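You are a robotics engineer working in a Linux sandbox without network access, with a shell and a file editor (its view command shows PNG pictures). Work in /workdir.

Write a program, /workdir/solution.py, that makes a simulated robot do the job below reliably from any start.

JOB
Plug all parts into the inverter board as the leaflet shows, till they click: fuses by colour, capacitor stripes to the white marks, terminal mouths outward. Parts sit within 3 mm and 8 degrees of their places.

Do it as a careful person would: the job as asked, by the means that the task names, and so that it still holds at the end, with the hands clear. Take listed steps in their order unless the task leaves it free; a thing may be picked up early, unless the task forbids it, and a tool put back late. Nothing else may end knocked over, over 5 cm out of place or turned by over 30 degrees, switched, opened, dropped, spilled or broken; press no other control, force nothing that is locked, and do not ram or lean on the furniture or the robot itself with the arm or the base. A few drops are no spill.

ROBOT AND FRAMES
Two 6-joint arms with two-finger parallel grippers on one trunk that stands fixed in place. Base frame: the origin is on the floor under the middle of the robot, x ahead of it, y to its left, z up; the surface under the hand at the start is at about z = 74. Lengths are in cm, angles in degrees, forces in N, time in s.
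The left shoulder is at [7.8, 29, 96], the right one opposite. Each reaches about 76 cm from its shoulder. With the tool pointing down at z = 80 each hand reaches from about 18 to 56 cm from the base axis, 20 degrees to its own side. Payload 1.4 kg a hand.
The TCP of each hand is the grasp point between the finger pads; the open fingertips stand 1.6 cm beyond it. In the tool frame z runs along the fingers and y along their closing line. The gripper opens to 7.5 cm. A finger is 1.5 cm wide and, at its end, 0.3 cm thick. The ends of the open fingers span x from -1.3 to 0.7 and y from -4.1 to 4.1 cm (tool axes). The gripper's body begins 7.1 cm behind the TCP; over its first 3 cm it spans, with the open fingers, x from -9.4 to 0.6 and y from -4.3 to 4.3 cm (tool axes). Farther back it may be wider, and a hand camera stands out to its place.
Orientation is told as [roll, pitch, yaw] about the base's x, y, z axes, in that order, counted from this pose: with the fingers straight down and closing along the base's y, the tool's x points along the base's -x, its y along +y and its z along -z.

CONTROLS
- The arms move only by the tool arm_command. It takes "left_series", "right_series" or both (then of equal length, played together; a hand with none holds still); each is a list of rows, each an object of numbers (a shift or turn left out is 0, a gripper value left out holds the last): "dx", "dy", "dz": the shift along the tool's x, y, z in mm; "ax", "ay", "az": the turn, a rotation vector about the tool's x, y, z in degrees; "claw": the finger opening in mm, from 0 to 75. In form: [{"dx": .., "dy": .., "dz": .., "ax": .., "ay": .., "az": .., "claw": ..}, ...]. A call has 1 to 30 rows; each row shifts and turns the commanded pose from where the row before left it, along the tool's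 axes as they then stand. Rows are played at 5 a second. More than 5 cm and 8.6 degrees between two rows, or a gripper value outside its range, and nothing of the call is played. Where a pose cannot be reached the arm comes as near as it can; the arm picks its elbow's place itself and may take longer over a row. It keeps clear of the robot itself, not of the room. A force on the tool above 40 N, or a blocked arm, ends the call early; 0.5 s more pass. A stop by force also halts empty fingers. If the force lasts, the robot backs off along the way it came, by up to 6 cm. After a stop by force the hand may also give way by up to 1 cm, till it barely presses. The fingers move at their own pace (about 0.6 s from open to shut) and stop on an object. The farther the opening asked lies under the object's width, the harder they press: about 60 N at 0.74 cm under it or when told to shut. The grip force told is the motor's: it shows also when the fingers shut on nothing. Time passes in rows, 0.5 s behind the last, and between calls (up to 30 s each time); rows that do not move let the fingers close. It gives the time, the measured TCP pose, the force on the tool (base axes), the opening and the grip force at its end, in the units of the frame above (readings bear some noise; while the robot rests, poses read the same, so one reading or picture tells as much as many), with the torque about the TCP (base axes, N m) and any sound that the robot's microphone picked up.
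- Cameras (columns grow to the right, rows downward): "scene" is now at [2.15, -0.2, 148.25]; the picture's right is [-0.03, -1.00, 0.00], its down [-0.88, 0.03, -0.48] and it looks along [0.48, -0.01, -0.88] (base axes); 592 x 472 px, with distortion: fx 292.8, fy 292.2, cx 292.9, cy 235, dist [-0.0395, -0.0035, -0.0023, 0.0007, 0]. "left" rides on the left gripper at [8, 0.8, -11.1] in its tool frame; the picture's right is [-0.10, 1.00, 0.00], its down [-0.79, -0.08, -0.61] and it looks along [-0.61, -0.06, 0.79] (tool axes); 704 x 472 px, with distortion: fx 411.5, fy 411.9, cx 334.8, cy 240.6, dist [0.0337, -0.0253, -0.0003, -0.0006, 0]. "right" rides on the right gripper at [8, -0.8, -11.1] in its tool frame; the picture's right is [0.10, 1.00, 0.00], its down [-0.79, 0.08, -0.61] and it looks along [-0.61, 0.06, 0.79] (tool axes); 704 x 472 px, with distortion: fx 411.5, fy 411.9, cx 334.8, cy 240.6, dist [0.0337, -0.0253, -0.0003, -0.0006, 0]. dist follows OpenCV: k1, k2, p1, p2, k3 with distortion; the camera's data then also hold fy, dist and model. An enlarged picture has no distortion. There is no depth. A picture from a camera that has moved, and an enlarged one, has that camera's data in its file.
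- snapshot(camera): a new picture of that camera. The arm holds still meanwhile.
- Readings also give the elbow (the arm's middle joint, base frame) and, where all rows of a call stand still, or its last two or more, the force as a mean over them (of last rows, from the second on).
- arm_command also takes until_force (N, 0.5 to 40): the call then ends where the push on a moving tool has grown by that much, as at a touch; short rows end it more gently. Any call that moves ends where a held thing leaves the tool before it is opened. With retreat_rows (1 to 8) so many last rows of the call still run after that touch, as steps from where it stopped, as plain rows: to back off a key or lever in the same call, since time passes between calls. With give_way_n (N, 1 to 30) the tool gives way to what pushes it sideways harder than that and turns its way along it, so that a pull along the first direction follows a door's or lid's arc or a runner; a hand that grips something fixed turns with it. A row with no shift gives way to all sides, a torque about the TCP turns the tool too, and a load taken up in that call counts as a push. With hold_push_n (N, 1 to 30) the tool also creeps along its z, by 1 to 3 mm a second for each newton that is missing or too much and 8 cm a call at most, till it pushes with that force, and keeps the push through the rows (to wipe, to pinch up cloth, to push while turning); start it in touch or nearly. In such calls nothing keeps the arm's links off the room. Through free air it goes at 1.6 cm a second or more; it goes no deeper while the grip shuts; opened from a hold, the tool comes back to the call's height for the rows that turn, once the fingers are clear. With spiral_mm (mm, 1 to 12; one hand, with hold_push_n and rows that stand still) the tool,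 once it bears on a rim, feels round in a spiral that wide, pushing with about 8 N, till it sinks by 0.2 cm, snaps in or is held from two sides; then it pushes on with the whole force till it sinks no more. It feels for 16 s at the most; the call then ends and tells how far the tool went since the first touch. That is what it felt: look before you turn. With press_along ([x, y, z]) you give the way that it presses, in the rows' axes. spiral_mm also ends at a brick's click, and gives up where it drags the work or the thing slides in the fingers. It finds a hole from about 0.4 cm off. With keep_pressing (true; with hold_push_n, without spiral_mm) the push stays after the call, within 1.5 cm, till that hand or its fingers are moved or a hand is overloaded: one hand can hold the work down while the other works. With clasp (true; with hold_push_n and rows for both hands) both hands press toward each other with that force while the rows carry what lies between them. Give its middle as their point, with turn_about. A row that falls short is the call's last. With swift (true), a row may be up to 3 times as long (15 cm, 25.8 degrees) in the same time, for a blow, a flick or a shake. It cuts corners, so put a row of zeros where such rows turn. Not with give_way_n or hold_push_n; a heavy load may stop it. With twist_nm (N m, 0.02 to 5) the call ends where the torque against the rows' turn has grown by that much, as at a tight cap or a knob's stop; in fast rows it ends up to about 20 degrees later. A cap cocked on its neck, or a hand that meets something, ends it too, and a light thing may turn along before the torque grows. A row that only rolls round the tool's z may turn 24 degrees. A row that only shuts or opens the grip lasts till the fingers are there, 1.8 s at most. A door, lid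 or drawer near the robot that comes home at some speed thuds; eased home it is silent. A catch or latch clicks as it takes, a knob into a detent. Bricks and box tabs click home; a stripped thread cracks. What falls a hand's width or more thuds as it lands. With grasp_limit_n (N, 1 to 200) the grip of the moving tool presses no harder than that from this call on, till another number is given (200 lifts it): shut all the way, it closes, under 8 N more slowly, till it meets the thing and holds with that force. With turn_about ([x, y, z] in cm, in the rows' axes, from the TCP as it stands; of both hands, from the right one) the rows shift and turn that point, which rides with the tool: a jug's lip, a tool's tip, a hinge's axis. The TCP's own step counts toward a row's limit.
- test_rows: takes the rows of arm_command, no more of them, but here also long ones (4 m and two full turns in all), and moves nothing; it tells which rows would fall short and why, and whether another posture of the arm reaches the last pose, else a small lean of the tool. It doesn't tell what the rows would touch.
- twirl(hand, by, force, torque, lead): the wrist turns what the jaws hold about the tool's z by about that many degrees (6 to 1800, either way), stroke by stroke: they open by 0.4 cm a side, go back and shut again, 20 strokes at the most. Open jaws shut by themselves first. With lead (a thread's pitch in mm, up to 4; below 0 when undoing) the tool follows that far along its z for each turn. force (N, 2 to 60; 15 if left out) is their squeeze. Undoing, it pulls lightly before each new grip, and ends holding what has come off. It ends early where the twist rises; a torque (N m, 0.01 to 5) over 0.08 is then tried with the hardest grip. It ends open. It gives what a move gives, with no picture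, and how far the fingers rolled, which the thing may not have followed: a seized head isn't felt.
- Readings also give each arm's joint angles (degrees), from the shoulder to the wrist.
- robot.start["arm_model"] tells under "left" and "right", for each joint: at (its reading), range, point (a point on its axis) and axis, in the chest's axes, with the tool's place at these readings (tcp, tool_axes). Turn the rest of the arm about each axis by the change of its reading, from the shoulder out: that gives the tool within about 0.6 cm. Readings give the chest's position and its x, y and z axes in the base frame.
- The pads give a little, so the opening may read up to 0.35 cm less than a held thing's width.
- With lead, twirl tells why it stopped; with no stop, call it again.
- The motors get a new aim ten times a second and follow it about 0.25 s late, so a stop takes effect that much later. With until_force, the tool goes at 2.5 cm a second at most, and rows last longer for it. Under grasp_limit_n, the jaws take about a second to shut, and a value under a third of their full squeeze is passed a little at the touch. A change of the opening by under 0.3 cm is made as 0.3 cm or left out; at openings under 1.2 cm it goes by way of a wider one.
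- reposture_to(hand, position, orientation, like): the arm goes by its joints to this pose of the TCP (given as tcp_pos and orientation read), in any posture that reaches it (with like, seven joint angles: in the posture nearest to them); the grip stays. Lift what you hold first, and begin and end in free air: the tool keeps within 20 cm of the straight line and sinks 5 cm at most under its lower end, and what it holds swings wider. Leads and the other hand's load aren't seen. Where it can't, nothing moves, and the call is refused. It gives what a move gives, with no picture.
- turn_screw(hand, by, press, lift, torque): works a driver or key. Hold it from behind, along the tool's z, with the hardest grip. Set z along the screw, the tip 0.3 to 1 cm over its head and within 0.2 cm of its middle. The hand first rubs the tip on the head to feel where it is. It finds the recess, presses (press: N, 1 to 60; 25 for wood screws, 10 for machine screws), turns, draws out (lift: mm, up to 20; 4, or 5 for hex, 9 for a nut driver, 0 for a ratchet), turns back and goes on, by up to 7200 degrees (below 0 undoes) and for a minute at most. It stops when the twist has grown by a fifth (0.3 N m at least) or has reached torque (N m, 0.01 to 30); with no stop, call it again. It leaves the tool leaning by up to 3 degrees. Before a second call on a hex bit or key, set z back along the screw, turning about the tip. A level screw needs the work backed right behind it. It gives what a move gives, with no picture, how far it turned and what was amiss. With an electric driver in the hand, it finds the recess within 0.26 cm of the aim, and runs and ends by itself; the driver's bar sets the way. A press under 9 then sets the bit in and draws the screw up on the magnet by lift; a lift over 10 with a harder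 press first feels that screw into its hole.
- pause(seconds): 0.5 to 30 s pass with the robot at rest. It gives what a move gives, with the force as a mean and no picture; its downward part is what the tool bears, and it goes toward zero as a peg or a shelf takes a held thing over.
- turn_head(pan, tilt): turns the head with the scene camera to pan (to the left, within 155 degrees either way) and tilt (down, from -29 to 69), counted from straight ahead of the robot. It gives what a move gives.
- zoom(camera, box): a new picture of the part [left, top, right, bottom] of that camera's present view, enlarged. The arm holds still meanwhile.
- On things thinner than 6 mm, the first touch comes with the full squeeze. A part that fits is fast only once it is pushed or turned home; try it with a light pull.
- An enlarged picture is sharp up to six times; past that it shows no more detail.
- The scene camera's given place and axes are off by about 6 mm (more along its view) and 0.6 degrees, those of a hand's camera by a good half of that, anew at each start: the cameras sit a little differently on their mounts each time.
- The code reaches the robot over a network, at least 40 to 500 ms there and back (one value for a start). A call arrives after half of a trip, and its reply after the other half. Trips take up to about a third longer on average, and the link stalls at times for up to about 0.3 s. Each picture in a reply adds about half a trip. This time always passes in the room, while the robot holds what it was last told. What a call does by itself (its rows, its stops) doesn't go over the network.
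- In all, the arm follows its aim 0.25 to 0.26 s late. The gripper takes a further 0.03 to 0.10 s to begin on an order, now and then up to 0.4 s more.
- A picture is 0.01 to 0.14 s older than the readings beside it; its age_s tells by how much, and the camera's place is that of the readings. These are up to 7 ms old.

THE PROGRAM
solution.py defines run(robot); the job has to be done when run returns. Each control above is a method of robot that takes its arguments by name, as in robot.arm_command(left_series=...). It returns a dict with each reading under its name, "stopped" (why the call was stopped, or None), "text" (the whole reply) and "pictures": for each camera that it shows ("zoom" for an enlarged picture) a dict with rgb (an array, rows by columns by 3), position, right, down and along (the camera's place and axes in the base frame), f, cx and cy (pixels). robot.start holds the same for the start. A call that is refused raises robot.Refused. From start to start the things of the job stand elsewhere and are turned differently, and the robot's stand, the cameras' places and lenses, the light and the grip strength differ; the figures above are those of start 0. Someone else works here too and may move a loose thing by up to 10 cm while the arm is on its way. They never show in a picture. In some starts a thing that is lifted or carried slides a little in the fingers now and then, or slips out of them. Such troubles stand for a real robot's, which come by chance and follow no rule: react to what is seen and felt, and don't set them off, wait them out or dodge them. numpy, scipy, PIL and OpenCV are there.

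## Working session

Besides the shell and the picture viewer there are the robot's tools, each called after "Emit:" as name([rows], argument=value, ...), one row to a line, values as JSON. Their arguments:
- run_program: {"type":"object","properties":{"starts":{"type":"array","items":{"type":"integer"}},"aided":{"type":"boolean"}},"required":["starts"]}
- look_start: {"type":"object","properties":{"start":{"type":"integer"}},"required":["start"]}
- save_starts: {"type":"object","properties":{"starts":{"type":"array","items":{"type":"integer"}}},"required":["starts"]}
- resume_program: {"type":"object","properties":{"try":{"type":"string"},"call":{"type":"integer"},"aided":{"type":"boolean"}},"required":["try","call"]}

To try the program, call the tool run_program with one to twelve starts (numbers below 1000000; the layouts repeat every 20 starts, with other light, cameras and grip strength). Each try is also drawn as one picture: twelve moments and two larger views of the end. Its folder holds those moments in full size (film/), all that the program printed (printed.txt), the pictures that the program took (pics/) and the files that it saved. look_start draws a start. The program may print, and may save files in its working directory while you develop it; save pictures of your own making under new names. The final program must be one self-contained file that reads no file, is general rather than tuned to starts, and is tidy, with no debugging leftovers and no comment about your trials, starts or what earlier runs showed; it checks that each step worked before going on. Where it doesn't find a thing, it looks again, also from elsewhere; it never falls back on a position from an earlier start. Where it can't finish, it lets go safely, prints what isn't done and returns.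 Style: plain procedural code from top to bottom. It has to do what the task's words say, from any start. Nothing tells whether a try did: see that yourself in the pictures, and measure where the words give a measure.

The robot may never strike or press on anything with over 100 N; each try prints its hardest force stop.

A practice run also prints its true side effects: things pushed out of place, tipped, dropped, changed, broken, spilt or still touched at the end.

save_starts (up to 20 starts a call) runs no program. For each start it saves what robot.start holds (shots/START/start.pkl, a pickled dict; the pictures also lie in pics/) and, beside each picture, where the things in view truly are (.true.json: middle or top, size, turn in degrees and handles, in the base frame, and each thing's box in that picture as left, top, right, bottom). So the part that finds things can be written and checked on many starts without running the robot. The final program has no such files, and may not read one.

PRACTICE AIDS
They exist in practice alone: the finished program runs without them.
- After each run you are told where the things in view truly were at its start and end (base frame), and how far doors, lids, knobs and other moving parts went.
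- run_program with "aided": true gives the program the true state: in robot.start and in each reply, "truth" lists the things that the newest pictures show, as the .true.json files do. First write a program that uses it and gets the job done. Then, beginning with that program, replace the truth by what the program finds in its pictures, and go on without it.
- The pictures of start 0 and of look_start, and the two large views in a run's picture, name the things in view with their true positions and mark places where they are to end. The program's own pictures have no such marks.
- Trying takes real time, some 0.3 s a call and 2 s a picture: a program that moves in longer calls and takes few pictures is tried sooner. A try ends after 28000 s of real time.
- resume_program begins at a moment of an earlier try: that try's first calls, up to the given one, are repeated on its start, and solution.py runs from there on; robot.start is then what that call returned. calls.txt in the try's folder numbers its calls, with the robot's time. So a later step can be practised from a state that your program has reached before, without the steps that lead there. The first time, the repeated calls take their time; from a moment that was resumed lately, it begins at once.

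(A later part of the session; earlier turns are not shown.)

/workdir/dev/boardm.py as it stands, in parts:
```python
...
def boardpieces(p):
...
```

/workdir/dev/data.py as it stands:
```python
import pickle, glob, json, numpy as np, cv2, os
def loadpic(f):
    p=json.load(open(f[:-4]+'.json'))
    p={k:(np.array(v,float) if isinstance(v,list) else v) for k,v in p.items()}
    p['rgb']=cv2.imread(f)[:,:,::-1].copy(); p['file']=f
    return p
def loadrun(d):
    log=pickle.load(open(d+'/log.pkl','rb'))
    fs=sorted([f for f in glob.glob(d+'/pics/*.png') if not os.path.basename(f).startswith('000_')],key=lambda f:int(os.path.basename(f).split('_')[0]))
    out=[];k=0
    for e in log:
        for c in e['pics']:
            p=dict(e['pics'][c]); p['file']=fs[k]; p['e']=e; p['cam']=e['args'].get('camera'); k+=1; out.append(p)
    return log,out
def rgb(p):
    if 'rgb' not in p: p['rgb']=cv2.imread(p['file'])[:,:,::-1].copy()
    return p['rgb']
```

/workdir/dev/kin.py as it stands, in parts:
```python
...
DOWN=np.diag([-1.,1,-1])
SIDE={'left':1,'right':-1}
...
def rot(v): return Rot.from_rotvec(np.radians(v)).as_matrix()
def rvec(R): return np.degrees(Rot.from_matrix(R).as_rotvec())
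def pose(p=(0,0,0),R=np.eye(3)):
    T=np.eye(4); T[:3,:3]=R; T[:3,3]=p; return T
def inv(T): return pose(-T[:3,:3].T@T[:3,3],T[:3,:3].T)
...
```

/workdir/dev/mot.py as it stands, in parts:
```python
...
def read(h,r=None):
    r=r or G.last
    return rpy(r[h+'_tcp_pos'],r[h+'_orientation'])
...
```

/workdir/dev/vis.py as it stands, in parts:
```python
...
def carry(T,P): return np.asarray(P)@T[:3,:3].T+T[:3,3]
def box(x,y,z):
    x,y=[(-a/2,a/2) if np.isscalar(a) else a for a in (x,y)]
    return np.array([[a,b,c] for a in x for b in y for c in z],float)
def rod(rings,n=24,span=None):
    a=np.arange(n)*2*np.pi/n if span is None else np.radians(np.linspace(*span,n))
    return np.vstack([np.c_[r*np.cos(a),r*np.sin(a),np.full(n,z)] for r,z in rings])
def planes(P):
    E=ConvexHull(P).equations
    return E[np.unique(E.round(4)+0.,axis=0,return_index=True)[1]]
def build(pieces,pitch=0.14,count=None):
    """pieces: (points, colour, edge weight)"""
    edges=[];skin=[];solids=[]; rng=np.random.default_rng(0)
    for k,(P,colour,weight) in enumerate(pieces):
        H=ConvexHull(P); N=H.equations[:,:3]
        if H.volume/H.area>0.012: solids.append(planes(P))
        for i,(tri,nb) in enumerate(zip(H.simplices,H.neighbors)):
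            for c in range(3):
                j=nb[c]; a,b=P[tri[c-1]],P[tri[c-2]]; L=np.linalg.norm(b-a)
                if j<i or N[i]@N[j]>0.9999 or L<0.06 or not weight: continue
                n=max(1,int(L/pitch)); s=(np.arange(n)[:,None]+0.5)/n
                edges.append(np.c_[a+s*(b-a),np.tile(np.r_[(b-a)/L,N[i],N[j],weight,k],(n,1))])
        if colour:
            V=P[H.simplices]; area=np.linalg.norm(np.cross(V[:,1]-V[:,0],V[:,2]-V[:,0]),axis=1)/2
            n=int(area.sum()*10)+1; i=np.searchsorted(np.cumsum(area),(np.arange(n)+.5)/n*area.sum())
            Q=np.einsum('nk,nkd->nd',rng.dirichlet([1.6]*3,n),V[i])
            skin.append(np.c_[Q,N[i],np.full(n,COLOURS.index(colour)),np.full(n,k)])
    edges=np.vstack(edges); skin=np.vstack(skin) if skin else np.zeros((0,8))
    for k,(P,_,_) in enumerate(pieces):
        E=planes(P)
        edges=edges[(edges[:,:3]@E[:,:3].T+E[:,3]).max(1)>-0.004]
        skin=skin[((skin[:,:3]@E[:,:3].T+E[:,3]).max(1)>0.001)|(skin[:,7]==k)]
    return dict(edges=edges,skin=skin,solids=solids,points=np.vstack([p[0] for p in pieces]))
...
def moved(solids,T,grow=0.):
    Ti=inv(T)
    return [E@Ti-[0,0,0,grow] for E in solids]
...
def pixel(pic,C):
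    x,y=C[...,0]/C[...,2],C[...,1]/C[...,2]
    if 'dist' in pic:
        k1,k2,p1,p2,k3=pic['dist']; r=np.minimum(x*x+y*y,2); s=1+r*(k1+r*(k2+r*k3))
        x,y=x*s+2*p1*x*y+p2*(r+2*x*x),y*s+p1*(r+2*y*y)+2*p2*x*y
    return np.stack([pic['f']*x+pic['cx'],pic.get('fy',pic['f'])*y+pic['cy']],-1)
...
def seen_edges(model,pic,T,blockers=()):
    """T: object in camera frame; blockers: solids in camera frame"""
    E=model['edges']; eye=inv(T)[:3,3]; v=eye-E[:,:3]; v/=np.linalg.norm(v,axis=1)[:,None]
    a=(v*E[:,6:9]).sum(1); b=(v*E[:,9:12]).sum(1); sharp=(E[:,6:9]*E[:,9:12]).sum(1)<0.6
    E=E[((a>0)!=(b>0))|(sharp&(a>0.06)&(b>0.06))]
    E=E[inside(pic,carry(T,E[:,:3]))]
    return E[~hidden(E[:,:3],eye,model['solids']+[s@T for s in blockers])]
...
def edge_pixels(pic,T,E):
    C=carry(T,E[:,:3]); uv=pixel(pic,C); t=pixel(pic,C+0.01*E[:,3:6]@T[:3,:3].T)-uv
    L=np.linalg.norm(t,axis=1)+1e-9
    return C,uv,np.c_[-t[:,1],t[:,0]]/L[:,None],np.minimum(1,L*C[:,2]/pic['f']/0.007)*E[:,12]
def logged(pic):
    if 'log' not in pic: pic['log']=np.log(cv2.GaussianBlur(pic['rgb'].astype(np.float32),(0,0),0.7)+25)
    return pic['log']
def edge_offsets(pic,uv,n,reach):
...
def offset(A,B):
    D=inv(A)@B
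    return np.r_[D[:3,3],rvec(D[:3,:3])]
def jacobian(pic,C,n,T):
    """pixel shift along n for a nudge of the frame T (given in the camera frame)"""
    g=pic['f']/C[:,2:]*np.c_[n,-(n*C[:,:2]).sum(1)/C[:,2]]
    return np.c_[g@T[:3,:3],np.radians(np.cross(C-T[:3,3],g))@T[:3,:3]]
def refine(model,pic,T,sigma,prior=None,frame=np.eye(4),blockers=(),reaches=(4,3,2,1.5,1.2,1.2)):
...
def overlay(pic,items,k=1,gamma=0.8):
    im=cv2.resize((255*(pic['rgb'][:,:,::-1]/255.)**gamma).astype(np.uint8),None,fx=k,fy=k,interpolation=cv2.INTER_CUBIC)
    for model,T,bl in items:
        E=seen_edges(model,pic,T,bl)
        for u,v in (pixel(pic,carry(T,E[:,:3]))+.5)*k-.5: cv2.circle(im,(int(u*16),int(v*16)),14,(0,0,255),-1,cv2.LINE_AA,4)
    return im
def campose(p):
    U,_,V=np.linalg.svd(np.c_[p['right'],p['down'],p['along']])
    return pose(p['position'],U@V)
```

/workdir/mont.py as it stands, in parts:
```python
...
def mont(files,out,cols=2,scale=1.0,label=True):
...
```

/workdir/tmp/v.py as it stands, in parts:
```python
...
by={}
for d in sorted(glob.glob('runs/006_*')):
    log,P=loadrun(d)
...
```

View /workdir/tmp/m.png

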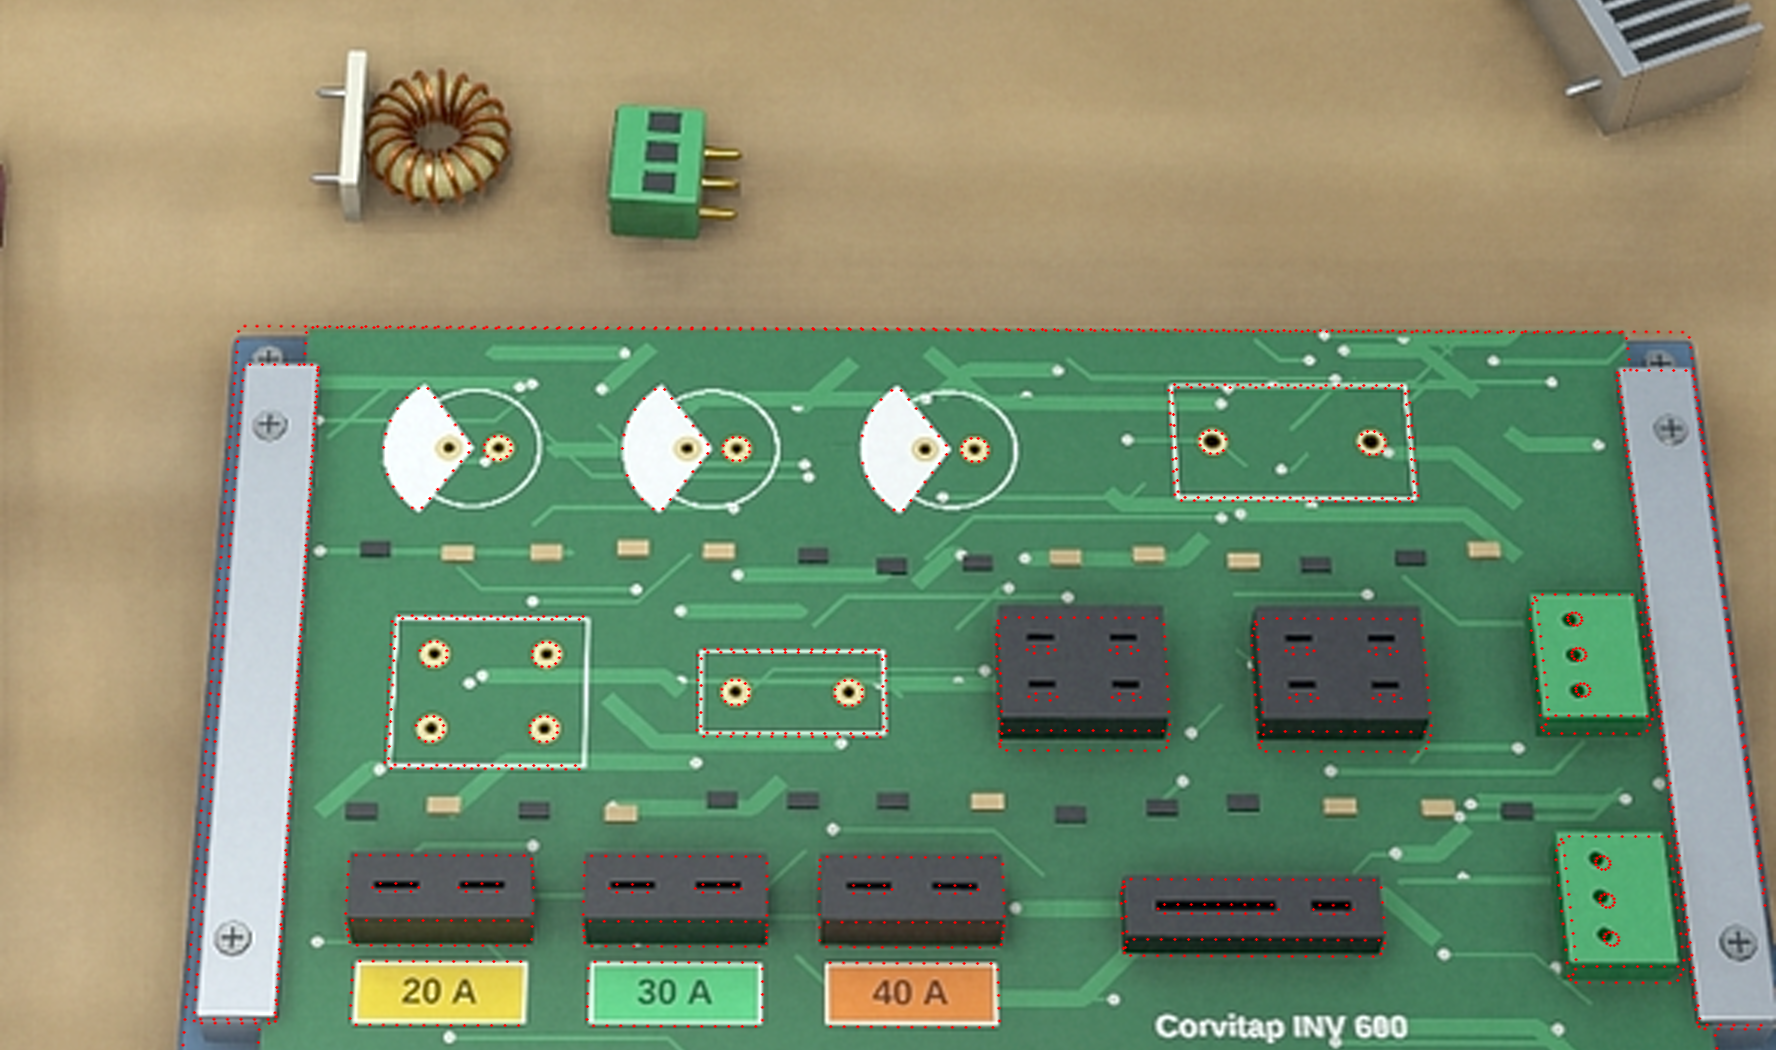

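```bash
cd /workdir; python3 - <<'EOF'
s=open('dev/vis.py').read()
s=s.replace("np.tile(np.r_[(b-a)/L,N[i],N[j],weight,k],(n,1))])","np.tile(np.r_[(b-a)/L,N[i],N[j],weight,k,base+tri[c-1],base+tri[c-2]],(n,1)),s])")
s=s.replace("H=ConvexHull(P); N=H.equations[:,:3]","H=ConvexHull(P); N=H.equations[:,:3]; base=sum(len(q[0]) for q in pieces[:k])")
s+='''
def response(pic,blur):
    key=('resp',blur)
    if key not in pic:
        L=logged(pic); gx=cv2.Sobel(L,-1,1,0,scale=1/8); gy=cv2.Sobel(L,-1,0,1,scale=1/8)
        xx,yy,xy=(gx*gx).sum(2),(gy*gy).sum(2),(gx*gy).sum(2)
        R=np.dstack([xx-yy,2*xy])/(xx+yy+0.07**2)[...,None]
        pic[key]=cv2.GaussianBlur(R,(0,0),blur)*np.float32(np.hypot(1,blur/1.2))
    return pic[key]
def gather(M,uv,shifts):
    H,W=M.shape[:2]; uv=np.rint(uv).astype(int)
    u=np.clip(uv[:,:1]+shifts[:,0],0,W-1); v=np.clip(uv[:,1:]+shifts[:,1],0,H-1)
    return v*W+u
def grid(radius,step):
    a=np.arange(-(radius//step),radius//step+1)*step; g=np.stack(np.meshgrid(a,a),-1).reshape(-1,2)
    return g[np.hypot(*g.T)<=radius+0.5].astype(int)
def edge_score(model,pic,T,shifts,blur,blockers=(),most=300):
    E=seen_edges(model,pic,T,blockers)
    if len(E)<10: return np.zeros(len(shifts))
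    E=E[::len(E)//most+1]; C,uv,n,w=edge_pixels(pic,T,E); R=response(pic,blur)
    i=gather(R,uv,shifts); R=R.reshape(-1,2)
    return ((w*(n[:,0]**2-n[:,1]**2))@R[i,0]+(w*2*n[:,0]*n[:,1])@R[i,1])/w.sum()
def ray(pic,uv):
    v=np.array([(uv[0]-pic['cx'])/pic['f'],(uv[1]-pic['cy'])/pic['f'],1.]); d=v.copy()
    for _ in range(4): d[:2]+=(uv-pixel(pic,d))/pic['f']
    return d/np.linalg.norm(d)
MOUNT={h:pose([8,.8*s,-11.1],np.linalg.inv(DOWN)@np.eye(3)) for h,s in SIDE.items()}
def fingers(gap):
    out=[]
    for s in (-1,1):
        for a,b in (((1.6,-.8,.75,.25),(-.8,-1.9,.85,.55)),((-.8,-1.9,.85,.55),(-7.1,-8.6,1.2,3.0))):
            out.append(planes(np.array([[x,s*(gap/2+y),z] for z,x0,x1,t in (a,b) for x in (x0,x1) for y in (0,t)])))
    return out+[planes(box((-9.4,1.2),11,(-11,-7.1)))]
'''
open('dev/vis.py','w').write(s)
EOF
cat > tmp/b2.py <<'EOF'
import sys; sys.path.insert(0,'dev'); sys.path.insert(0,'.')
from data import *; from boardm import *; from mont import mont; from mot import read
import time
BP.update(rv=0,tu=11.8,tv0=.4,tv1=-4.7,baset=18,basez=-1.0)
M=build(boardpieces(BP),0.25)
views=[]
def findboard(p,T0,yaws,bl,rad):
    best=[]
    for T in yaws:
        sh=grid(rad,4); sc=edge_score(M,p,T,sh,2.5,bl); k=sc.argmax(); best.append((sc[k],T,sh[k]))
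    sc,T,sh=max(best,key=lambda b:b[0])
    c=np.array([p['cx'],p['cy']]) if 'dist' in p else pixel(p,T[:3,3])
    a,b=ray(p,c),ray(p,c+sh); T=pose(R=rot(np.degrees(np.cross(a,b))))@T
    for r in ((8,8,6,5,4,3),(3,2,2,1.5,1.2,1.2)):
        T,info,q=refine(M,p,T,[2,2,2,4,4,4],blockers=bl,reaches=r)
    return T,q,sc
ims=[]
for d in sorted(glob.glob('runs/005_*')):
    log,P=loadrun(d); p=P[5]; rgb(p); C=campose(p)
    g=p['rgb'].astype(float); m=(g[...,1]>1.4*g[...,0])&(g[...,1]>1.1*g[...,2]); v,u=np.nonzero(m); r=C[:3,:3]@ray(p,np.array([u.mean(),v.mean()]))
    c=C[:3,3]+r*(75.3-C[2,3])/r[2]
    T,q,sc=findboard(p,None,[inv(C)@pose(c,rot([0,0,y])) for y in np.arange(-100,-79,2)],(),40)
    B=C@T; print(d,q,sc,B[:3,3],rvec(B[:3,:3]@rot([0,0,90])))
    views.append((p,T,()))
    if d.endswith('t0'): B0=B
for d in sorted(glob.glob('runs/004_*')):
    log,P=loadrun(d)
    for p in P[5:]:
        rgb(p); C=campose(p); h=p['cam']; tool=read(h,p['e']['state']); bl=moved(fingers(7.5),inv(C)@tool,.3)
        T,q,sc=findboard(p,None,[pose(R=rot([0,0,a]))@inv(C)@B0 for a in (-6,-3,0,3,6)],bl,70)
        print(p['file'][5:],'%.2f %.2f'%(q,sc),offset(tool,B0@inv(T)@inv(C)@tool))
        if q>.33: views.append((p,T,bl))
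        if d.endswith('t20'): ims.append(overlay(p,[(M,T,bl)]))
mont(ims[:6],'tmp/m.png',3,.85)
pickle.dump([({k:v for k,v in p.items() if k in ('file','f','fy','cx','cy','dist','position','right','down','along','e','cam')},T,bl) for p,T,bl in views],open('tmp/bviews.pkl','wb'))
EOF
time python3 tmp/b2.py
```

```text
runs/005_start0 0.5755091345813591 1.016877385804196 [42.91 -4.17 75.64] [0.54 0.33 0.36]
runs/005_start11 0.6091032546072039 0.9115628308039954 [ 42.75 -10.24  76.19] [-0.25  0.04 -0.62]
runs/005_start13 0.5426649179534423 0.9382807448928367 [37.33  0.54 75.29] [-0.12  0.45  0.41]
runs/005_start14 0.5966479360062403 1.001227896268513 [48.38 -3.92 76.26] [0.85 0.17 0.03]
runs/005_start3 0.5699541949655751 1.0584285582156485 [43.34  0.92 75.15] [ 0.04  0.47 -0.19]
runs/005_start4 0.5487187783212052 0.8687971129459718 [38.28 -4.56 74.84] [ 0.25 -0.07 -0.2 ]
runs/005_start6 0.6202648729097191 0.9359802869131623 [ 46.53 -10.2   76.54] [-0.05 -0.02  0.22]
runs/005_start7 0.6121930792952984 0.7558880295439894 [46.92 -3.7  77.33] [0.22 0.25 0.05]
runs/005_start8 0.5392484137250485 1.0193653818649016 [37.87 -3.01 75.54] [ 0.74 -0.    0.71]
runs/005_start9 0.5924679265071934 0.9174874000261978 [42.24 -8.97 75.82] [-0.17  0.51 -0.56]
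004_start0/pics/087_left.png 0.59 0.59 [-0.42  0.78  0.59 -2.76  1.32  0.45]
004_start0/pics/089_left.png 0.58 0.59 [0.97 0.63 0.37 1.73 3.09 0.03]
004_start0/pics/092_left.png 0.57 0.62 [ 1.12 -0.27  0.46  3.25  1.34  0.04]
004_start0/pics/095_left.png 0.61 0.60 [-0.92  0.17  0.62 -2.68 -1.23  0.49]
004_start0/pics/097_left.png 0.51 0.64 [ 0.4   1.24  0.78 -2.3   2.57  0.57]
004_start0/pics/100_left.png 0.59 0.65 [-0.4   0.9   0.47 -2.63  0.99  0.44]
004_start0/pics/104_right.png 0.55 0.80 [-0.12  0.18  0.63 -2.14 -0.38  1.65]
004_start0/pics/106_right.png 0.59 0.69 [-0.1   0.01  0.69 -1.67 -1.32  1.97]
004_start0/pics/109_right.png 0.60 0.69 [-0.12 -0.15  0.77  0.02 -2.19  1.61]
004_start0/pics/111_right.png 0.62 0.77 [ 0.07 -0.25  0.71 -0.   -2.08  1.8 ]
004_start0/pics/113_right.png 0.53 0.60 [ 0.09 -0.32  0.67  1.15 -1.91  1.61]
004_start0/pics/116_right.png 0.52 0.72 [ 0.3   0.39  0.47 -1.59  1.49  1.47]
004_start0/pics/118_right.png 0.55 0.71 [-0.54  0.17  0.59 -2.1  -0.97  1.71]
004_start0/pics/121_right.png 0.69 0.91 [ 0.22 -0.01  0.67 -1.55 -0.73  1.91]
004_start0/pics/123_right.png 0.56 0.64 [-0.14  0.08  0.66 -2.13 -1.11  1.85]
004_start20/pics/085_left.png 0.52 0.50 [-0.84  0.93  1.04 -2.95  1.16  0.01]
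004_start20/pics/088_left.png 0.52 0.70 [ 0.83  0.81  0.83  1.34  3.24 -0.47]
004_start20/pics/090_left.png 0.48 0.67 [ 1.08 -0.24  0.93  3.14  1.43 -0.42]
004_start20/pics/093_left.png 0.53 0.53 [-1.44  0.15  1.06 -2.68 -1.16  0.08]
004_start20/pics/095_left.png 0.43 0.60 [ 0.01  1.48  1.24 -2.64  2.66  0.12]
004_start20/pics/098_left.png 0.30 0.48 [-0.65  1.67  0.91  2.33 -1.64  0.23]
004_start20/pics/102_right.png 0.53 0.71 [-0.59  0.3   0.46 -2.08 -0.67  1.35]
004_start20/pics/104_right.png 0.55 0.65 [-0.64  0.07  0.52 -1.55 -1.56  1.73]
004_start20/pics/107_right.png 0.55 0.66 [-0.62 -0.2   0.56  0.16 -2.44  1.36]
004_start20/pics/109_right.png 0.56 0.70 [-0.45 -0.31  0.53  0.26 -2.39  1.53]
004_start20/pics/111_right.png 0.51 0.64 [-0.37 -0.39  0.51  1.42 -2.2   1.36]
004_start20/pics/114_right.png 0.49 0.69 [-0.11  0.44  0.33 -1.48  1.49  1.2 ]
004_start20/pics/116_right.png 0.52 0.65 [-1.07  0.29  0.37 -1.95 -0.9   1.48]
004_start20/pics/119_right.png 0.65 0.77 [-0.28  0.13  0.56 -1.07 -1.17  1.79]
004_start20/pics/121_right.png 0.44 0.59 [-0.62  0.15  0.48 -2.8  -1.45  1.27]
004_start40/pics/085_left.png 0.60 0.58 [-0.57  1.11  0.36 -3.19  1.14 -0.35]
004_start40/pics/088_left.png 0.53 0.50 [ 0.84  1.34  0.18  0.95  3.18 -0.76]
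004_start40/pics/090_left.png 0.54 0.53 [ 1.22  0.5   0.32  2.7   1.43 -0.77]
004_start40/pics/093_left.png 0.61 0.59 [-0.85  0.37  0.4  -3.03 -1.12 -0.31]
004_start40/pics/095_left.png 0.51 0.63 [ 0.15  1.71  0.66 -2.78  2.48 -0.18]
004_start40/pics/098_left.png 0.61 0.56 [-0.6   1.22  0.28 -3.05  0.97 -0.43]
004_start40/pics/102_right.png 0.53 0.72 [-0.29  0.31  0.81 -1.83 -0.31  0.89]
004_start40/pics/104_right.png 0.56 0.54 [-0.25  0.06  0.87 -1.24 -1.17  1.23]
004_start40/pics/107_right.png 0.58 0.70 [-0.12 -0.16  0.97  0.39 -1.87  0.93]
004_start40/pics/109_right.png 0.58 0.85 [ 0.07 -0.29  1.    0.21 -2.05  1.11]
004_start40/pics/111_right.png 0.51 0.70 [ 0.13 -0.26  0.88  1.45 -1.57  0.9 ]
004_start40/pics/114_right.png 0.50 0.73 [ 0.14  0.57  0.64 -1.42  1.65  0.75]
004_start40/pics/116_right.png 0.53 0.64 [-0.73  0.24  0.7  -1.74 -0.66  1.04]
004_start40/pics/119_right.png 0.67 0.81 [ 0.1   0.03  0.87 -1.16 -0.6   1.22]
004_start40/pics/121_right.png 0.35 0.54 [-0.3   0.27  0.43 -1.92  0.39  1.39]
004_start60/pics/087_left.png 0.58 0.52 [-0.74  0.79  0.93 -2.95  1.17  0.66]
004_start60/pics/089_left.png 0.59 0.61 [1.05 0.74 0.73 1.48 3.23 0.2 ]
004_start60/pics/092_left.png 0.54 0.57 [ 1.35 -0.3   0.8   3.14  1.44  0.2 ]
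004_start60/pics/095_left.png 0.59 0.49 [-1.28 -0.15  0.96 -2.68 -1.28  0.67]
004_start60/pics/097_left.png 0.51 0.64 [ 0.16  1.36  1.18 -2.6   2.41  0.8 ]
004_start60/pics/100_left.png 0.57 0.50 [-0.76  0.89  0.8  -2.67  0.81  0.66]
004_start60/pics/104_right.png 0.46 0.84 [-0.22  0.42  0.36 -2.32 -0.73  1.04]
004_start60/pics/106_right.png 0.47 0.71 [-0.22  0.2   0.43 -1.74 -1.6   1.42]
004_start60/pics/109_right.png 0.48 0.66 [-0.18 -0.13  0.49 -0.06 -2.41  1.1 ]
004_start60/pics/111_right.png 0.47 0.81 [ 0.01 -0.29  0.63 -0.23 -2.8   1.37]
004_start60/pics/113_right.png 0.45 0.65 [ 0.11 -0.34  0.46  1.07 -2.24  1.06]
004_start60/pics/117_right.png 0.43 0.74 [ 0.29  0.58  0.21 -1.9   1.39  0.87]
004_start60/pics/119_right.png 0.46 0.76 [-0.66  0.39  0.27 -2.21 -1.07  1.25]
004_start60/pics/122_right.png 0.56 0.97 [ 0.11  0.18  0.49 -1.45 -1.21  1.52]
004_start60/pics/124_right.png 0.46 0.75 [-0.26  0.3   0.4  -2.3  -1.13  1.3 ]
real	0m26.733s
user	0m34.397s
sys	0m0.953s
```

```bash
cd /workdir; cat > dev/ba.py <<'EOF'
from data import *; from vis import *
def bundle(fn,par,free,views,pitch,iters=4,psig=0.3,sig=None,reach=(2.5,2,1.5,1.2,1.2,1.2),pose_sigma=[2,2,2,4,4,4]):
    par=dict(par); p0=dict(par); sig=sig or {}
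    for it in range(iters):
        M=build(fn(par),pitch); V=np.vstack([q[0] for q in fn(par)])
        dV=np.stack([(np.vstack([q[0] for q in fn({**par,k:par[k]+1e-3})])-V)/1e-3 for k in free],-1)
        A=np.diag([1/sig.get(k,psig)**2 for k in free]); b=A@np.array([p0[k]-par[k] for k in free]); qs=[]
        for v in views:
            p,T,bl=v[:3]; rgb(p); rc=reach[min(it,len(reach)-1)]
            T,_,q=refine(M,p,T,pose_sigma,blockers=bl,reaches=(rc,rc,rc)); v[1]=T; qs.append(q)
            E=seen_edges(M,p,T,bl); C,uv,n,w=edge_pixels(p,T,E); r,s=edge_offsets(p,uv,n,rc)
            J=jacobian(p,C,n,T); ss=E[:,16,None,None]
            D=dV[E[:,14].astype(int)]*(1-ss)+dV[E[:,15].astype(int)]*ss
            K=np.einsum('nd,ndk->nk',J[:,:3],D); W=w*s/(1+(r/(rc*.8))**2)**2
            H=np.linalg.inv(J.T@(J*W[:,None])+np.eye(6)*1e-2); KJ=K.T@(J*W[:,None])
            A+=K.T@(K*W[:,None])-KJ@H@KJ.T; b+=K.T@(W*r)-KJ@H@(J.T@(W*r))
            p.pop('log',None)
        x=np.linalg.solve(A,b)*1.3
        for k,d in zip(free,x): par[k]+=d
        print(it,'q %.3f'%np.mean(qs),'step %.3f'%abs(x).max())
    sd=np.sqrt(np.diag(np.linalg.inv(A)))
    print(' '.join('%s=%.3f'%(k,par[k])+('(%.2f)'%s if s>.008 else '') for k,s in zip(free,sd)))
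    return par
EOF
cat > tmp/b3.py <<'EOF'
import sys; sys.path.insert(0,'dev'); sys.path.insert(0,'.')
from ba import *; from boardm import *; from mont import mont
BP.update(rv=0,tu=11.8,tv0=.4,tv1=-4.7,baset=18,basez=-1.0)
views=[list(v) for v in pickle.load(open('tmp/bviews.pkl','rb'))]
par=bundle(boardpieces,BP,[k for k in BP if k not in('cap0','hsu','capv','capr','seca')],views,.25,8,reach=(4,3,3,2,2,1.5,1.2,1.2))
pickle.dump(par,open('tmp/bpar.pkl','wb'))
M=build(boardpieces(par),.2)
mont([overlay(v[0],[(M,v[1],v[2])],2)[:600,100:1000] for v in (views[11],views[17],views[18],views[22])],'tmp/m.png',2)
EOF
time python3 tmp/b3.py
```

```text
0 q 0.540 step 0.179
1 q 0.591 step 0.091
2 q 0.615 step 0.036
3 q 0.620 step 0.030
4 q 0.623 step 0.015
5 q 0.623 step 0.014
6 q 0.623 step 0.012
7 q 0.623 step 0.005
cap1=-5.185 cap2=-0.390 cappin=0.495 secr=1.820 hsv=5.405 hspin=1.600 hsw=4.756 hst=2.572 tru=-9.488 trv=-0.200 trpu=1.099 trpv=0.800 trw=3.753 trt=3.153 chu=-3.594 chv=-0.200 chpin=1.099 chw=3.552 cht=1.758 lw=0.135 pad=0.293 hole=0.110(0.30) labv=-6.397 labw=3.259 labt=1.258 f0=-10.194 f1=-5.799 f2=-1.402 fv=-4.786 fw=3.401 ft=1.303 fh=1.310 fsu=0.799 fsw=0.836 fst=0.156 r0=1.994 r1=6.994 rv=0.015 rw=3.204 rt=2.403 rh=1.000 rsu=0.800 rsv=0.499 rsw=0.517 rst=0.156 du=4.993 dv=-4.983 dw=4.800 dt=1.205 dh=0.910 da0=-1.817(0.01) da1=0.415(0.01) db0=1.078(0.01) db1=1.815(0.01) dst=0.198 tu=11.792 tv0=0.214 tv1=-4.783 tw=2.012 tt=2.612 th=0.905 tpu=-0.301 tpv=0.759 tr=0.124 pw=26.990(0.01) pt=16.017 railu=13.219 railw=1.461 railt=13.946 railh=0.267 basew=30.175(0.01) baset=17.680 basez=-1.144
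real	0m42.457s
user	1m18.761s
sys	0m1.259s
```

View /workdir/tmp/m.png

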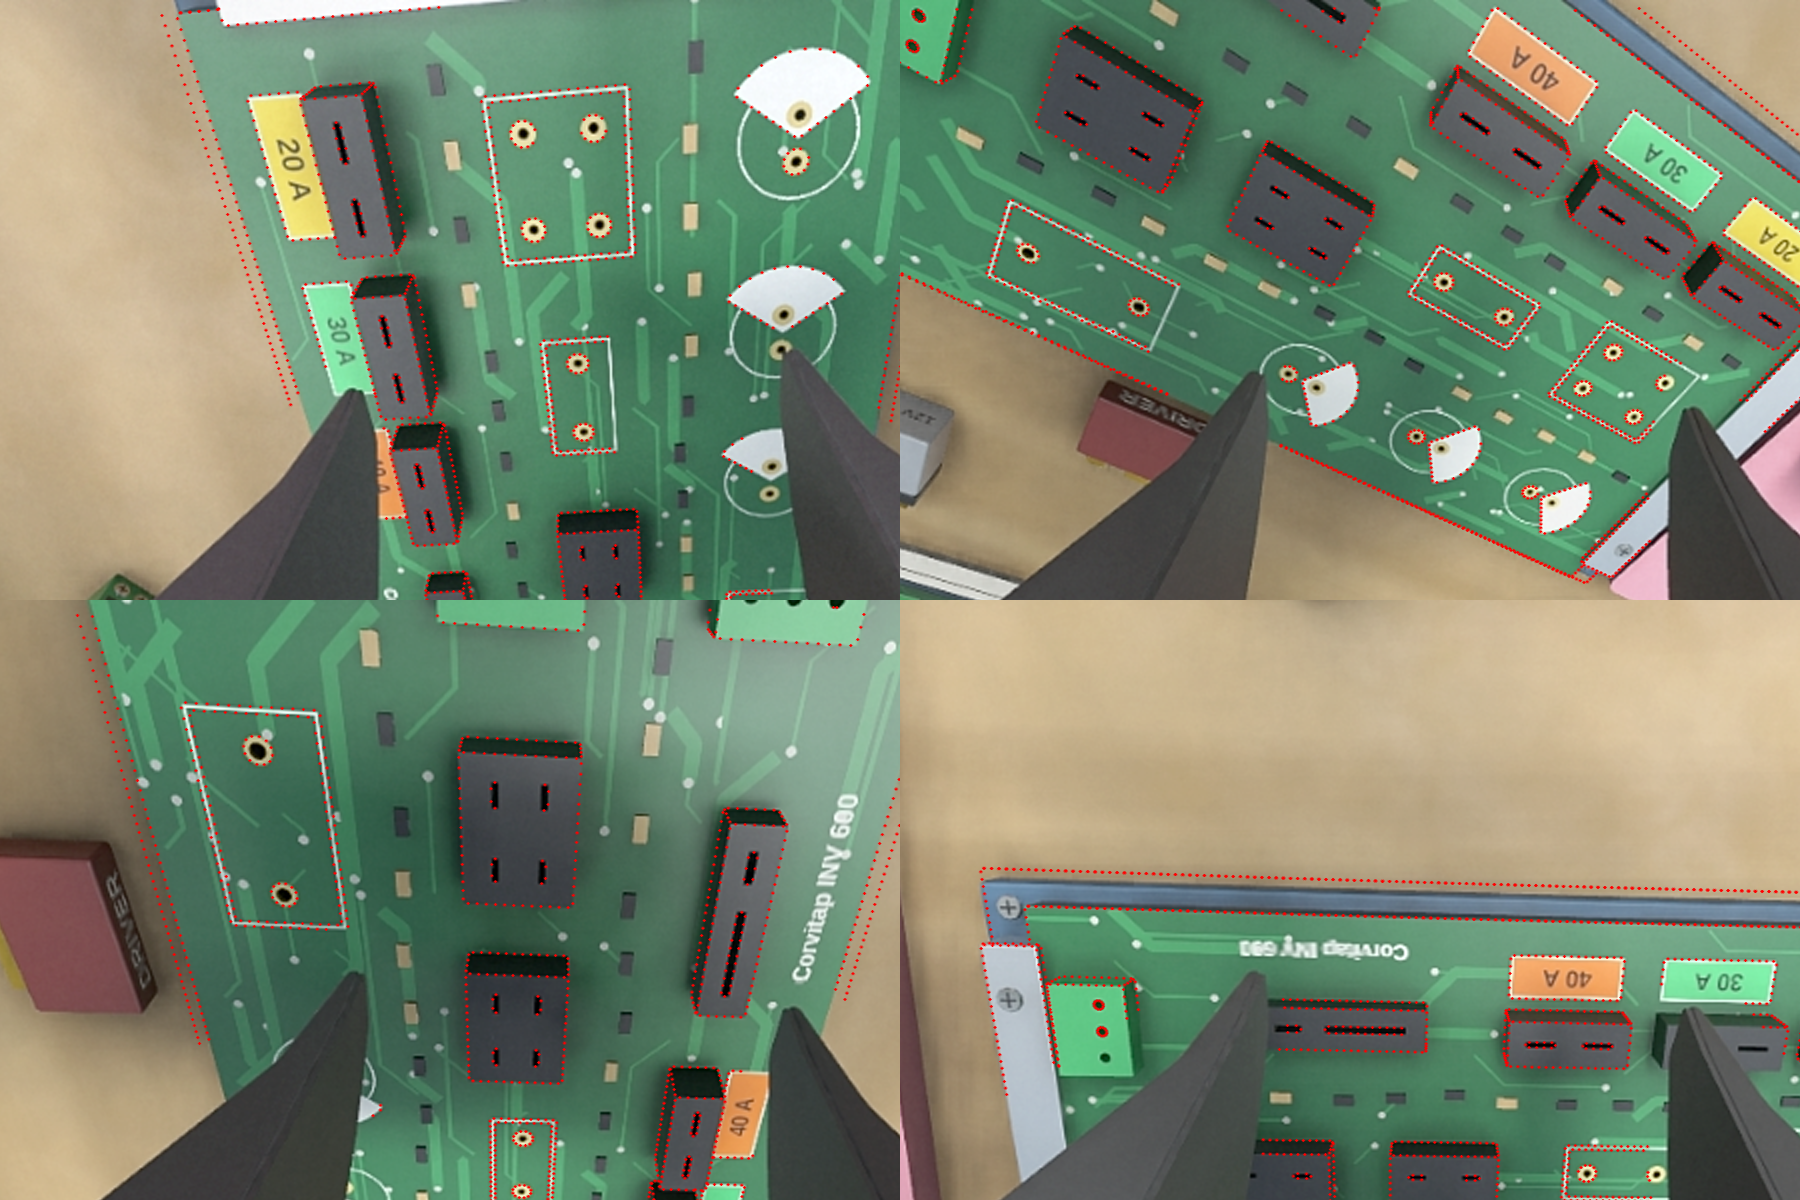

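```bash
cd /workdir
cat > dev/partm.py <<'EOF'
from vis import *
def pins(pts,L,r=.06,c=None): return [(rod([(r,0),(r,-L+.12),(.02,-L)],8)+[x,y,0],c,1) for x,y in pts]
def capacitor(p):
    r,h,ch=p['r'],p['h'],p['ch']
    return [(rod([(r-ch,0),(r,ch),(r,h-ch),(r-ch,h)]),'blue',1),(rod([(p['rt'],h-.01),(p['rt'],h+.01)]),'dark',1),
      (np.vstack([rod([(p['rt'],h),(p['rt'],h+.02)],7,(180-p['sa']*100,180+p['sa']*100)),[[0,0,h],[0,0,h+.02]]]),'white',1),
      (rod([(r+.015,p['s0']),(r+.015,p['s1'])],4,(180-p['sw']*100,180+p['sw']*100)),'white',1)]+pins([(-p['px'],0),(p['px'],0)],p['pl'],p['pr'])
def relay(p):
    return [(box(p['bw'],p['bt'],(0,p['bh'])),'dark',1),(box(p['w'],p['t'],(p['bh'],p['h'])),'grey',1)]+[(box(p['pw'],.08,(-p['pl'],0))+[a*p['px'],b*p['py'],0],'gold',1) for a in(-1,1) for b in(-1,1)]
def fuse(p,c='yellow'):
    return [(box(p['w'],p['t'],(0,p['bh'])),c,1),(box(p['hw'],p['ht'],(p['bh'],p['h'])),c,1)]+[(box(p['pw'],.08,(-p['pl'],0))+[a*p['px'],0,0],'gold',1) for a in(-1,1)]
def driver(p):
    return [(box(p['w'],p['t'],(0,p['h'])),'red',1),(box((p['a0'],p['a1']),.12,(-p['pl'],0)),'gold',1),(box((p['b0'],p['b1']),.12,(-p['pl'],0)),'gold',1)]
def terminal(p):
    w,h=p['w'],p['h']
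    return [(box(w,p['t'],(0,h)),'green',1),(box((p['s0'],p['s1']),p['sl'],(h-.01,h+.01)),'dark',1)]+[(box((w/2-.01,w/2+.01),p['mw'],(p['m0'],p['m1']))+[0,b*p['mp'],0],'dark',1) for b in(-1,0,1)]+[(rod([(p['sr'],h-.01),(p['sr'],h+.01)],12)+[p['sx'],b*p['mp'],0],'grey',1) for b in(-1,0,1)]+pins([(p['px'],b*p['py']) for b in(-1,0,1)],p['pl'],p['pr'],'gold')
def sink(p):
    w,f=p['w'],p['f']
    return [(box(w,p['t'],(0,p['bh'])),'grey',1)]+[(box(f,p['t'],(p['bh'],p['h']))+[(w-f)*(k/8-.5),0,0],'grey',1 if k in(0,8) else .5) for k in range(9)]+pins([(-p['px'],0),(p['px'],0)],p['pl'],p['pr'])
def transformer(p):
    tw,tt,c=p['tw']/2,p['tt']/2,p['c']
    return [(box(p['w'],p['t'],(p['c0'],p['h'])),'dark',1),(box(p['fw'],p['ft'],(p['f0'],p['f1'])),'dark',1),(box(p['fw'],p['ft'],(p['g0'],p['g1'])),'dark',1),
      (np.array([[a*x,b*y,z] for a in(-1,1) for b in(-1,1) for x,y in((tw,tt-c),(tw-c*.3,tt-c*.3),(tw-c,tt)) for z in(p['f1'],p['g0'])]),'yellow',1),(box(p['yw'],p['yt'],(p['g1']-.01,p['g1']+.01)),'yellow',1)]+[(box(p['rw'],(b*p['r0'],b*p['r1']),(0,p['f0'])),'dark',1) for b in(-1,1)]+pins([(a*p['px'],b*p['py']) for a in(-1,1) for b in(-1,1)],p['pl'],p['pr'])
def choke(p):
    R,r=p['R'],p['r']; L=[]
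    for k in range(12):
        P=[[(R+r*np.cos(b))*np.cos(a),r*np.sin(b),p['z']+(R+r*np.cos(b))*np.sin(a)] for a in np.radians([k*30-1,k*30+31]) for b in np.arange(10)*np.pi/5]
        L.append((np.array(P),'copper',0))
    ring=np.array([[(R+r*np.cos(b))*np.cos(a),r*np.sin(b),p['z']+(R+r*np.cos(b))*np.sin(a)] for a in np.arange(18)*np.pi/9 for b in np.radians([-90,-54,-18,18,54,90])])
    return [(box(p['w'],p['t'],(0,p['h'])),'white',1),(ring,'copper',.4)]+pins([(-p['px'],0),(p['px'],0)],p['pl'],p['pr'])
PP={'smoothing capacitor':(capacitor,dict(r=1.25,h=4,ch=.09,rt=1.06,sa=.6,sw=.2,s0=.1,s1=3.9,px=.5,pl=.7,pr=.06),['h']),
'changeover relay':(relay,dict(bw=2.8,bt=2.1,bh=.4,w=2.7,t=2.,h=3.3,pw=.48,pl=.8,px=.8,py=.5),['px','py']),
'blade fuse':(fuse,dict(w=2.8,t=.75,bh=1.85,hw=2.9,ht=.9,h=2.2,pw=.8,pl=1.1,px=.8),['px','hw']),
'driver module':(driver,dict(w=4.4,t=1.2,h=2.8,a0=-1.8,a1=.4,b0=1.1,b1=1.8,pl=.7),['w']),
'terminal plug':(terminal,dict(w=1.6,t=2.4,h=1.9,s0=.25,s1=.75,sl=2.2,mw=.52,m0=.6,m1=1.3,mp=.76,sr=.27,sx=-.3,px=-.3,py=.76,pl=.8,pr=.08),['py','mp']),
'heat sink':(sink,dict(w=4.6,t=2.4,bh=.5,h=3.4,f=.14,px=1.6,pl=.8,pr=.09),['w']),
'drive transformer':(transformer,dict(w=3.6,t=1.5,c0=.2,h=3.0,fw=2.6,ft=3.,f0=.4,f1=.6,g0=2.3,g1=2.5,tw=2.2,tt=2.7,c=.3,yw=1.6,yt=2.2,rw=3.4,r0=.9,r1=1.4,px=1.1,py=.8,pl=.7,pr=.07),['w']),
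'ring choke':(choke,dict(w=3.4,t=1.6,h=.35,R=1.0,r=.52,z=1.9,px=1.1,pl=.7,pr=.06),['w'])}
EOF
cat > tmp/p1.py <<'EOF'
import sys; sys.path.insert(0,'dev'); sys.path.insert(0,'.')
from ba import *; from partm import *; from mont import mont
from mot import read
views={}
items=[]
for d in sorted(glob.glob('runs/006_*')):
    log,P=loadrun(d); items+=[(p,p['e']['part']) for p in P if 'part' in p['e'] and p['file'][-12:-9] not in ('094','098')]
for d in sorted(glob.glob('runs/005_*')):
    log,P=loadrun(d); items+=list(zip(P[6:],[q for q in P[0]['e']['truth'] if q['size'][1]<4]))
MM={k:build(f(par)) for k,(f,par,_) in PP.items()}
for p,q in items:
    rgb(p); M=MM[q['name']]; C=campose(p); lo,hi=M['points'].min(0),M['points'].max(0); mid=pose(-(lo+hi)/2)
    bl=()
    if q['tilt']<40:
        Rs=[rot([0,0,q['yaw']])]; bl=[planes(box(30,30,(-3,0))+[*q['centre'][:2],75.4])@C]
    elif q['name'] in('smoothing capacitor','terminal plug'):
        Rs=[rot([0,0,q['yaw']+a])@rot([0,-90,0]) for a in (0,90,180,270)]
        if 'capa' in q['name']: Rs=[R@rot([0,0,b]) for R in Rs for b in (0,90,180,270)]
    else: Rs=[rot([0,0,q['yaw']+a])@rot([b*q['tilt'],0,0]) for a in (0,) for b in (-1,1)]
    best=[]
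    for i,R in enumerate(Rs):
        T=inv(C)@pose(q['centre'],R)@mid; sh=grid(110 if p['cam']!='scene' else 40,4); sc=edge_score(M,p,T,sh,2.5,bl); k=sc.argmax(); c=pixel(p,T[:3,3])
        D=pose(R=rot(np.degrees(np.cross(ray(p,c),ray(p,c+sh[k]))))); best.append((sc[k],D@T,moved(bl,D),i))
    res=[]
    for sc,T,b,i in sorted(best,key=lambda b:-b[0])[:3]:
        for r in ((8,6,5,4,3,3),(3,2,2,1.5,1.5,1.5)): T,info,ql=refine(M,p,T,[.5,.5,.5,4,4,4],blockers=b,reaches=r)
        res.append((ql,T,b,i))
    ql,T,b,i=max(res,key=lambda r:r[0])
    for k in list(p):
        if k in('log','rgb') or isinstance(k,tuple): del p[k]
    p['q']=q
    views.setdefault(q['name'],[]).append([p,T,b,ql,i])
pickle.dump(views,open('tmp/pviews.pkl','wb'))
for k,v in views.items(): print(k,' '.join('%d:%.2f'%(x[4],x[3]) for x in v if x[0]['q']['tilt']>40))
EOF
time python3 tmp/p1.py
cat > tmp/p2.py <<'EOF'
import sys; sys.path.insert(0,'dev'); sys.path.insert(0,'.')
from ba import *; from partm import *; from mont import mont
views=pickle.load(open('tmp/pviews.pkl','rb')); ims=[]; out={}
for k,(f,par,fixed) in PP.items():
    V=sorted(views[k],key=lambda v:-v[3]-.1*(v[0]['cam']!='scene')); V=V[:int(len(V)*.8)][:26]; print(k,len(V))
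    par=bundle(f,par,[a for a in par if a not in fixed],V,.1,6,psig=.15,reach=(4,3,2.5,2,1.5,1.5),pose_sigma=[1,1,1,4,4,4]); M=build(f(par)); out[k]=par
    for v in sorted(V,key=lambda v:(v[0]['cam']=='scene',v[0]['q']['tilt']<40))[:4]:
        p,T=v[:2]; u,w=pixel(p,carry(T,[0,0,1])); s=p['f']/T[2,3]; im=overlay(p,[(M,T,v[2])],90/s); im=cv2.copyMakeBorder(im,240,240,240,240,0); u,w=int(u*90/s),int(w*90/s)
        ims.append(im[w:w+480,u:u+480])
pickle.dump(out,open('tmp/ppar.pkl','wb'))
mont(ims,'tmp/m.png',8,.5)
mont([ims[i] for i in (0,5,8,16,24,25,26,28)],'tmp/m2.png',4,.95)
EOF
time python3 tmp/p2.py | grep -v '^[0-4] q'
```

```text
smoothing capacitor 0:0.56 0:0.50 0:0.50 0:0.60 0:0.58 0:0.62 0:0.72 0:0.62 0:0.66 13:0.63 4:0.44 0:0.53 0:0.65 0:0.67 0:0.67 0:0.63 4:0.62 12:0.61
ring choke 1:0.46 1:0.43 1:0.44 1:0.45 1:0.51 1:0.62 0:0.28 1:0.50 1:0.48 1:0.57 1:0.56 1:0.57 1:0.60 1:0.54
blade fuse 1:0.43 1:0.48 1:0.46 1:0.47 1:0.42 1:0.63 1:0.47 1:0.51 1:0.24 1:0.46 1:0.54 1:0.44 1:0.55 1:0.58 1:0.61 1:0.55 1:0.55 1:0.55 1:0.56
heat sink 1:0.58 1:0.32 1:0.43 1:0.35 1:0.54 1:0.57 1:0.54 1:0.50 1:0.53 1:0.63 1:0.59 1:0.59 1:0.60
changeover relay 1:0.46 1:0.28 1:0.45 1:0.56 1:0.46 1:0.41 1:0.47 1:0.56 1:0.53 1:0.48 1:0.38 1:0.44 1:0.50 1:0.54 1:0.54 1:0.50 1:0.44 1:0.44 1:0.51
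driver module 1:0.47 1:0.38 1:0.53 1:0.55 1:0.49 1:0.51 1:0.48 1:0.59 1:0.53 1:0.55 1:0.54
terminal plug 0:0.50 0:0.46 2:0.43 0:0.48 0:0.43 0:0.45 0:0.42 0:0.52 0:0.51 3:0.52 2:0.37 0:0.51 0:0.52 0:0.40 0:0.58
drive transformer 1:0.43 1:0.50 1:0.44 1:0.39 1:0.51 1:0.43 1:0.49 1:0.50
smoothing capacitor 26
5 q 0.637 step 0.003
r=1.256 ch=0.106 rt=1.063 sa=0.659 sw=0.222 s0=0.066(0.01) s1=3.882 px=0.480(0.02) pl=0.714(0.03) pr=0.051
changeover relay 22
5 q 0.586 step 0.002
bw=2.745(0.01) bt=2.008(0.01) bh=0.538 w=2.727(0.01) t=1.992 h=3.265(0.01) pw=0.470 pl=0.797
blade fuse 26
5 q 0.539 step 0.003
w=2.851 t=0.684 bh=1.836 ht=0.869 h=2.154 pw=0.765 pl=1.107
driver module 9
5 q 0.603 step 0.001
t=1.110(0.01) h=2.781 a0=-1.830(0.01) a1=0.369 b0=1.110(0.01) b1=1.790 pl=0.732
terminal plug 24
5 q 0.618 step 0.010
w=1.560 t=2.347 h=1.850 s0=0.305 s1=0.776 sl=2.119(0.01) mw=0.531 m0=0.473 m1=1.180 sr=0.243 sx=-0.201 px=-0.298 pl=0.863(0.02) pr=0.059
heat sink 11
5 q 0.628 step 0.002
t=2.355(0.01) bh=0.476 h=3.379 f=0.178 px=1.603 pl=0.810(0.03) pr=0.054
drive transformer 10
5 q 0.607 step 0.005
t=1.569 c0=0.041(0.01) h=2.935(0.01) fw=2.440 ft=2.974 f0=0.283 f1=0.630 g0=2.336(0.01) g1=2.519(0.01) tw=2.238(0.01) tt=2.894(0.01) c=0.296(0.02) yw=1.533(0.01) yt=2.136(0.01) rw=3.392(0.01) r0=0.871(0.01) r1=1.346 px=1.109 py=0.785(0.02) pl=0.854(0.06) pr=0.051
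ring choke 11
5 q 0.572 step 0.020
t=1.528(0.02) h=0.387 R=1.123(0.05) r=0.409(0.04) z=1.948 px=1.108 pl=0.738(0.04) pr=0.041
real	0m32.269s
user	0m34.022s
sys	0m2.341s

real	0m23.250s
user	0m22.462s
sys	0m1.043s
```

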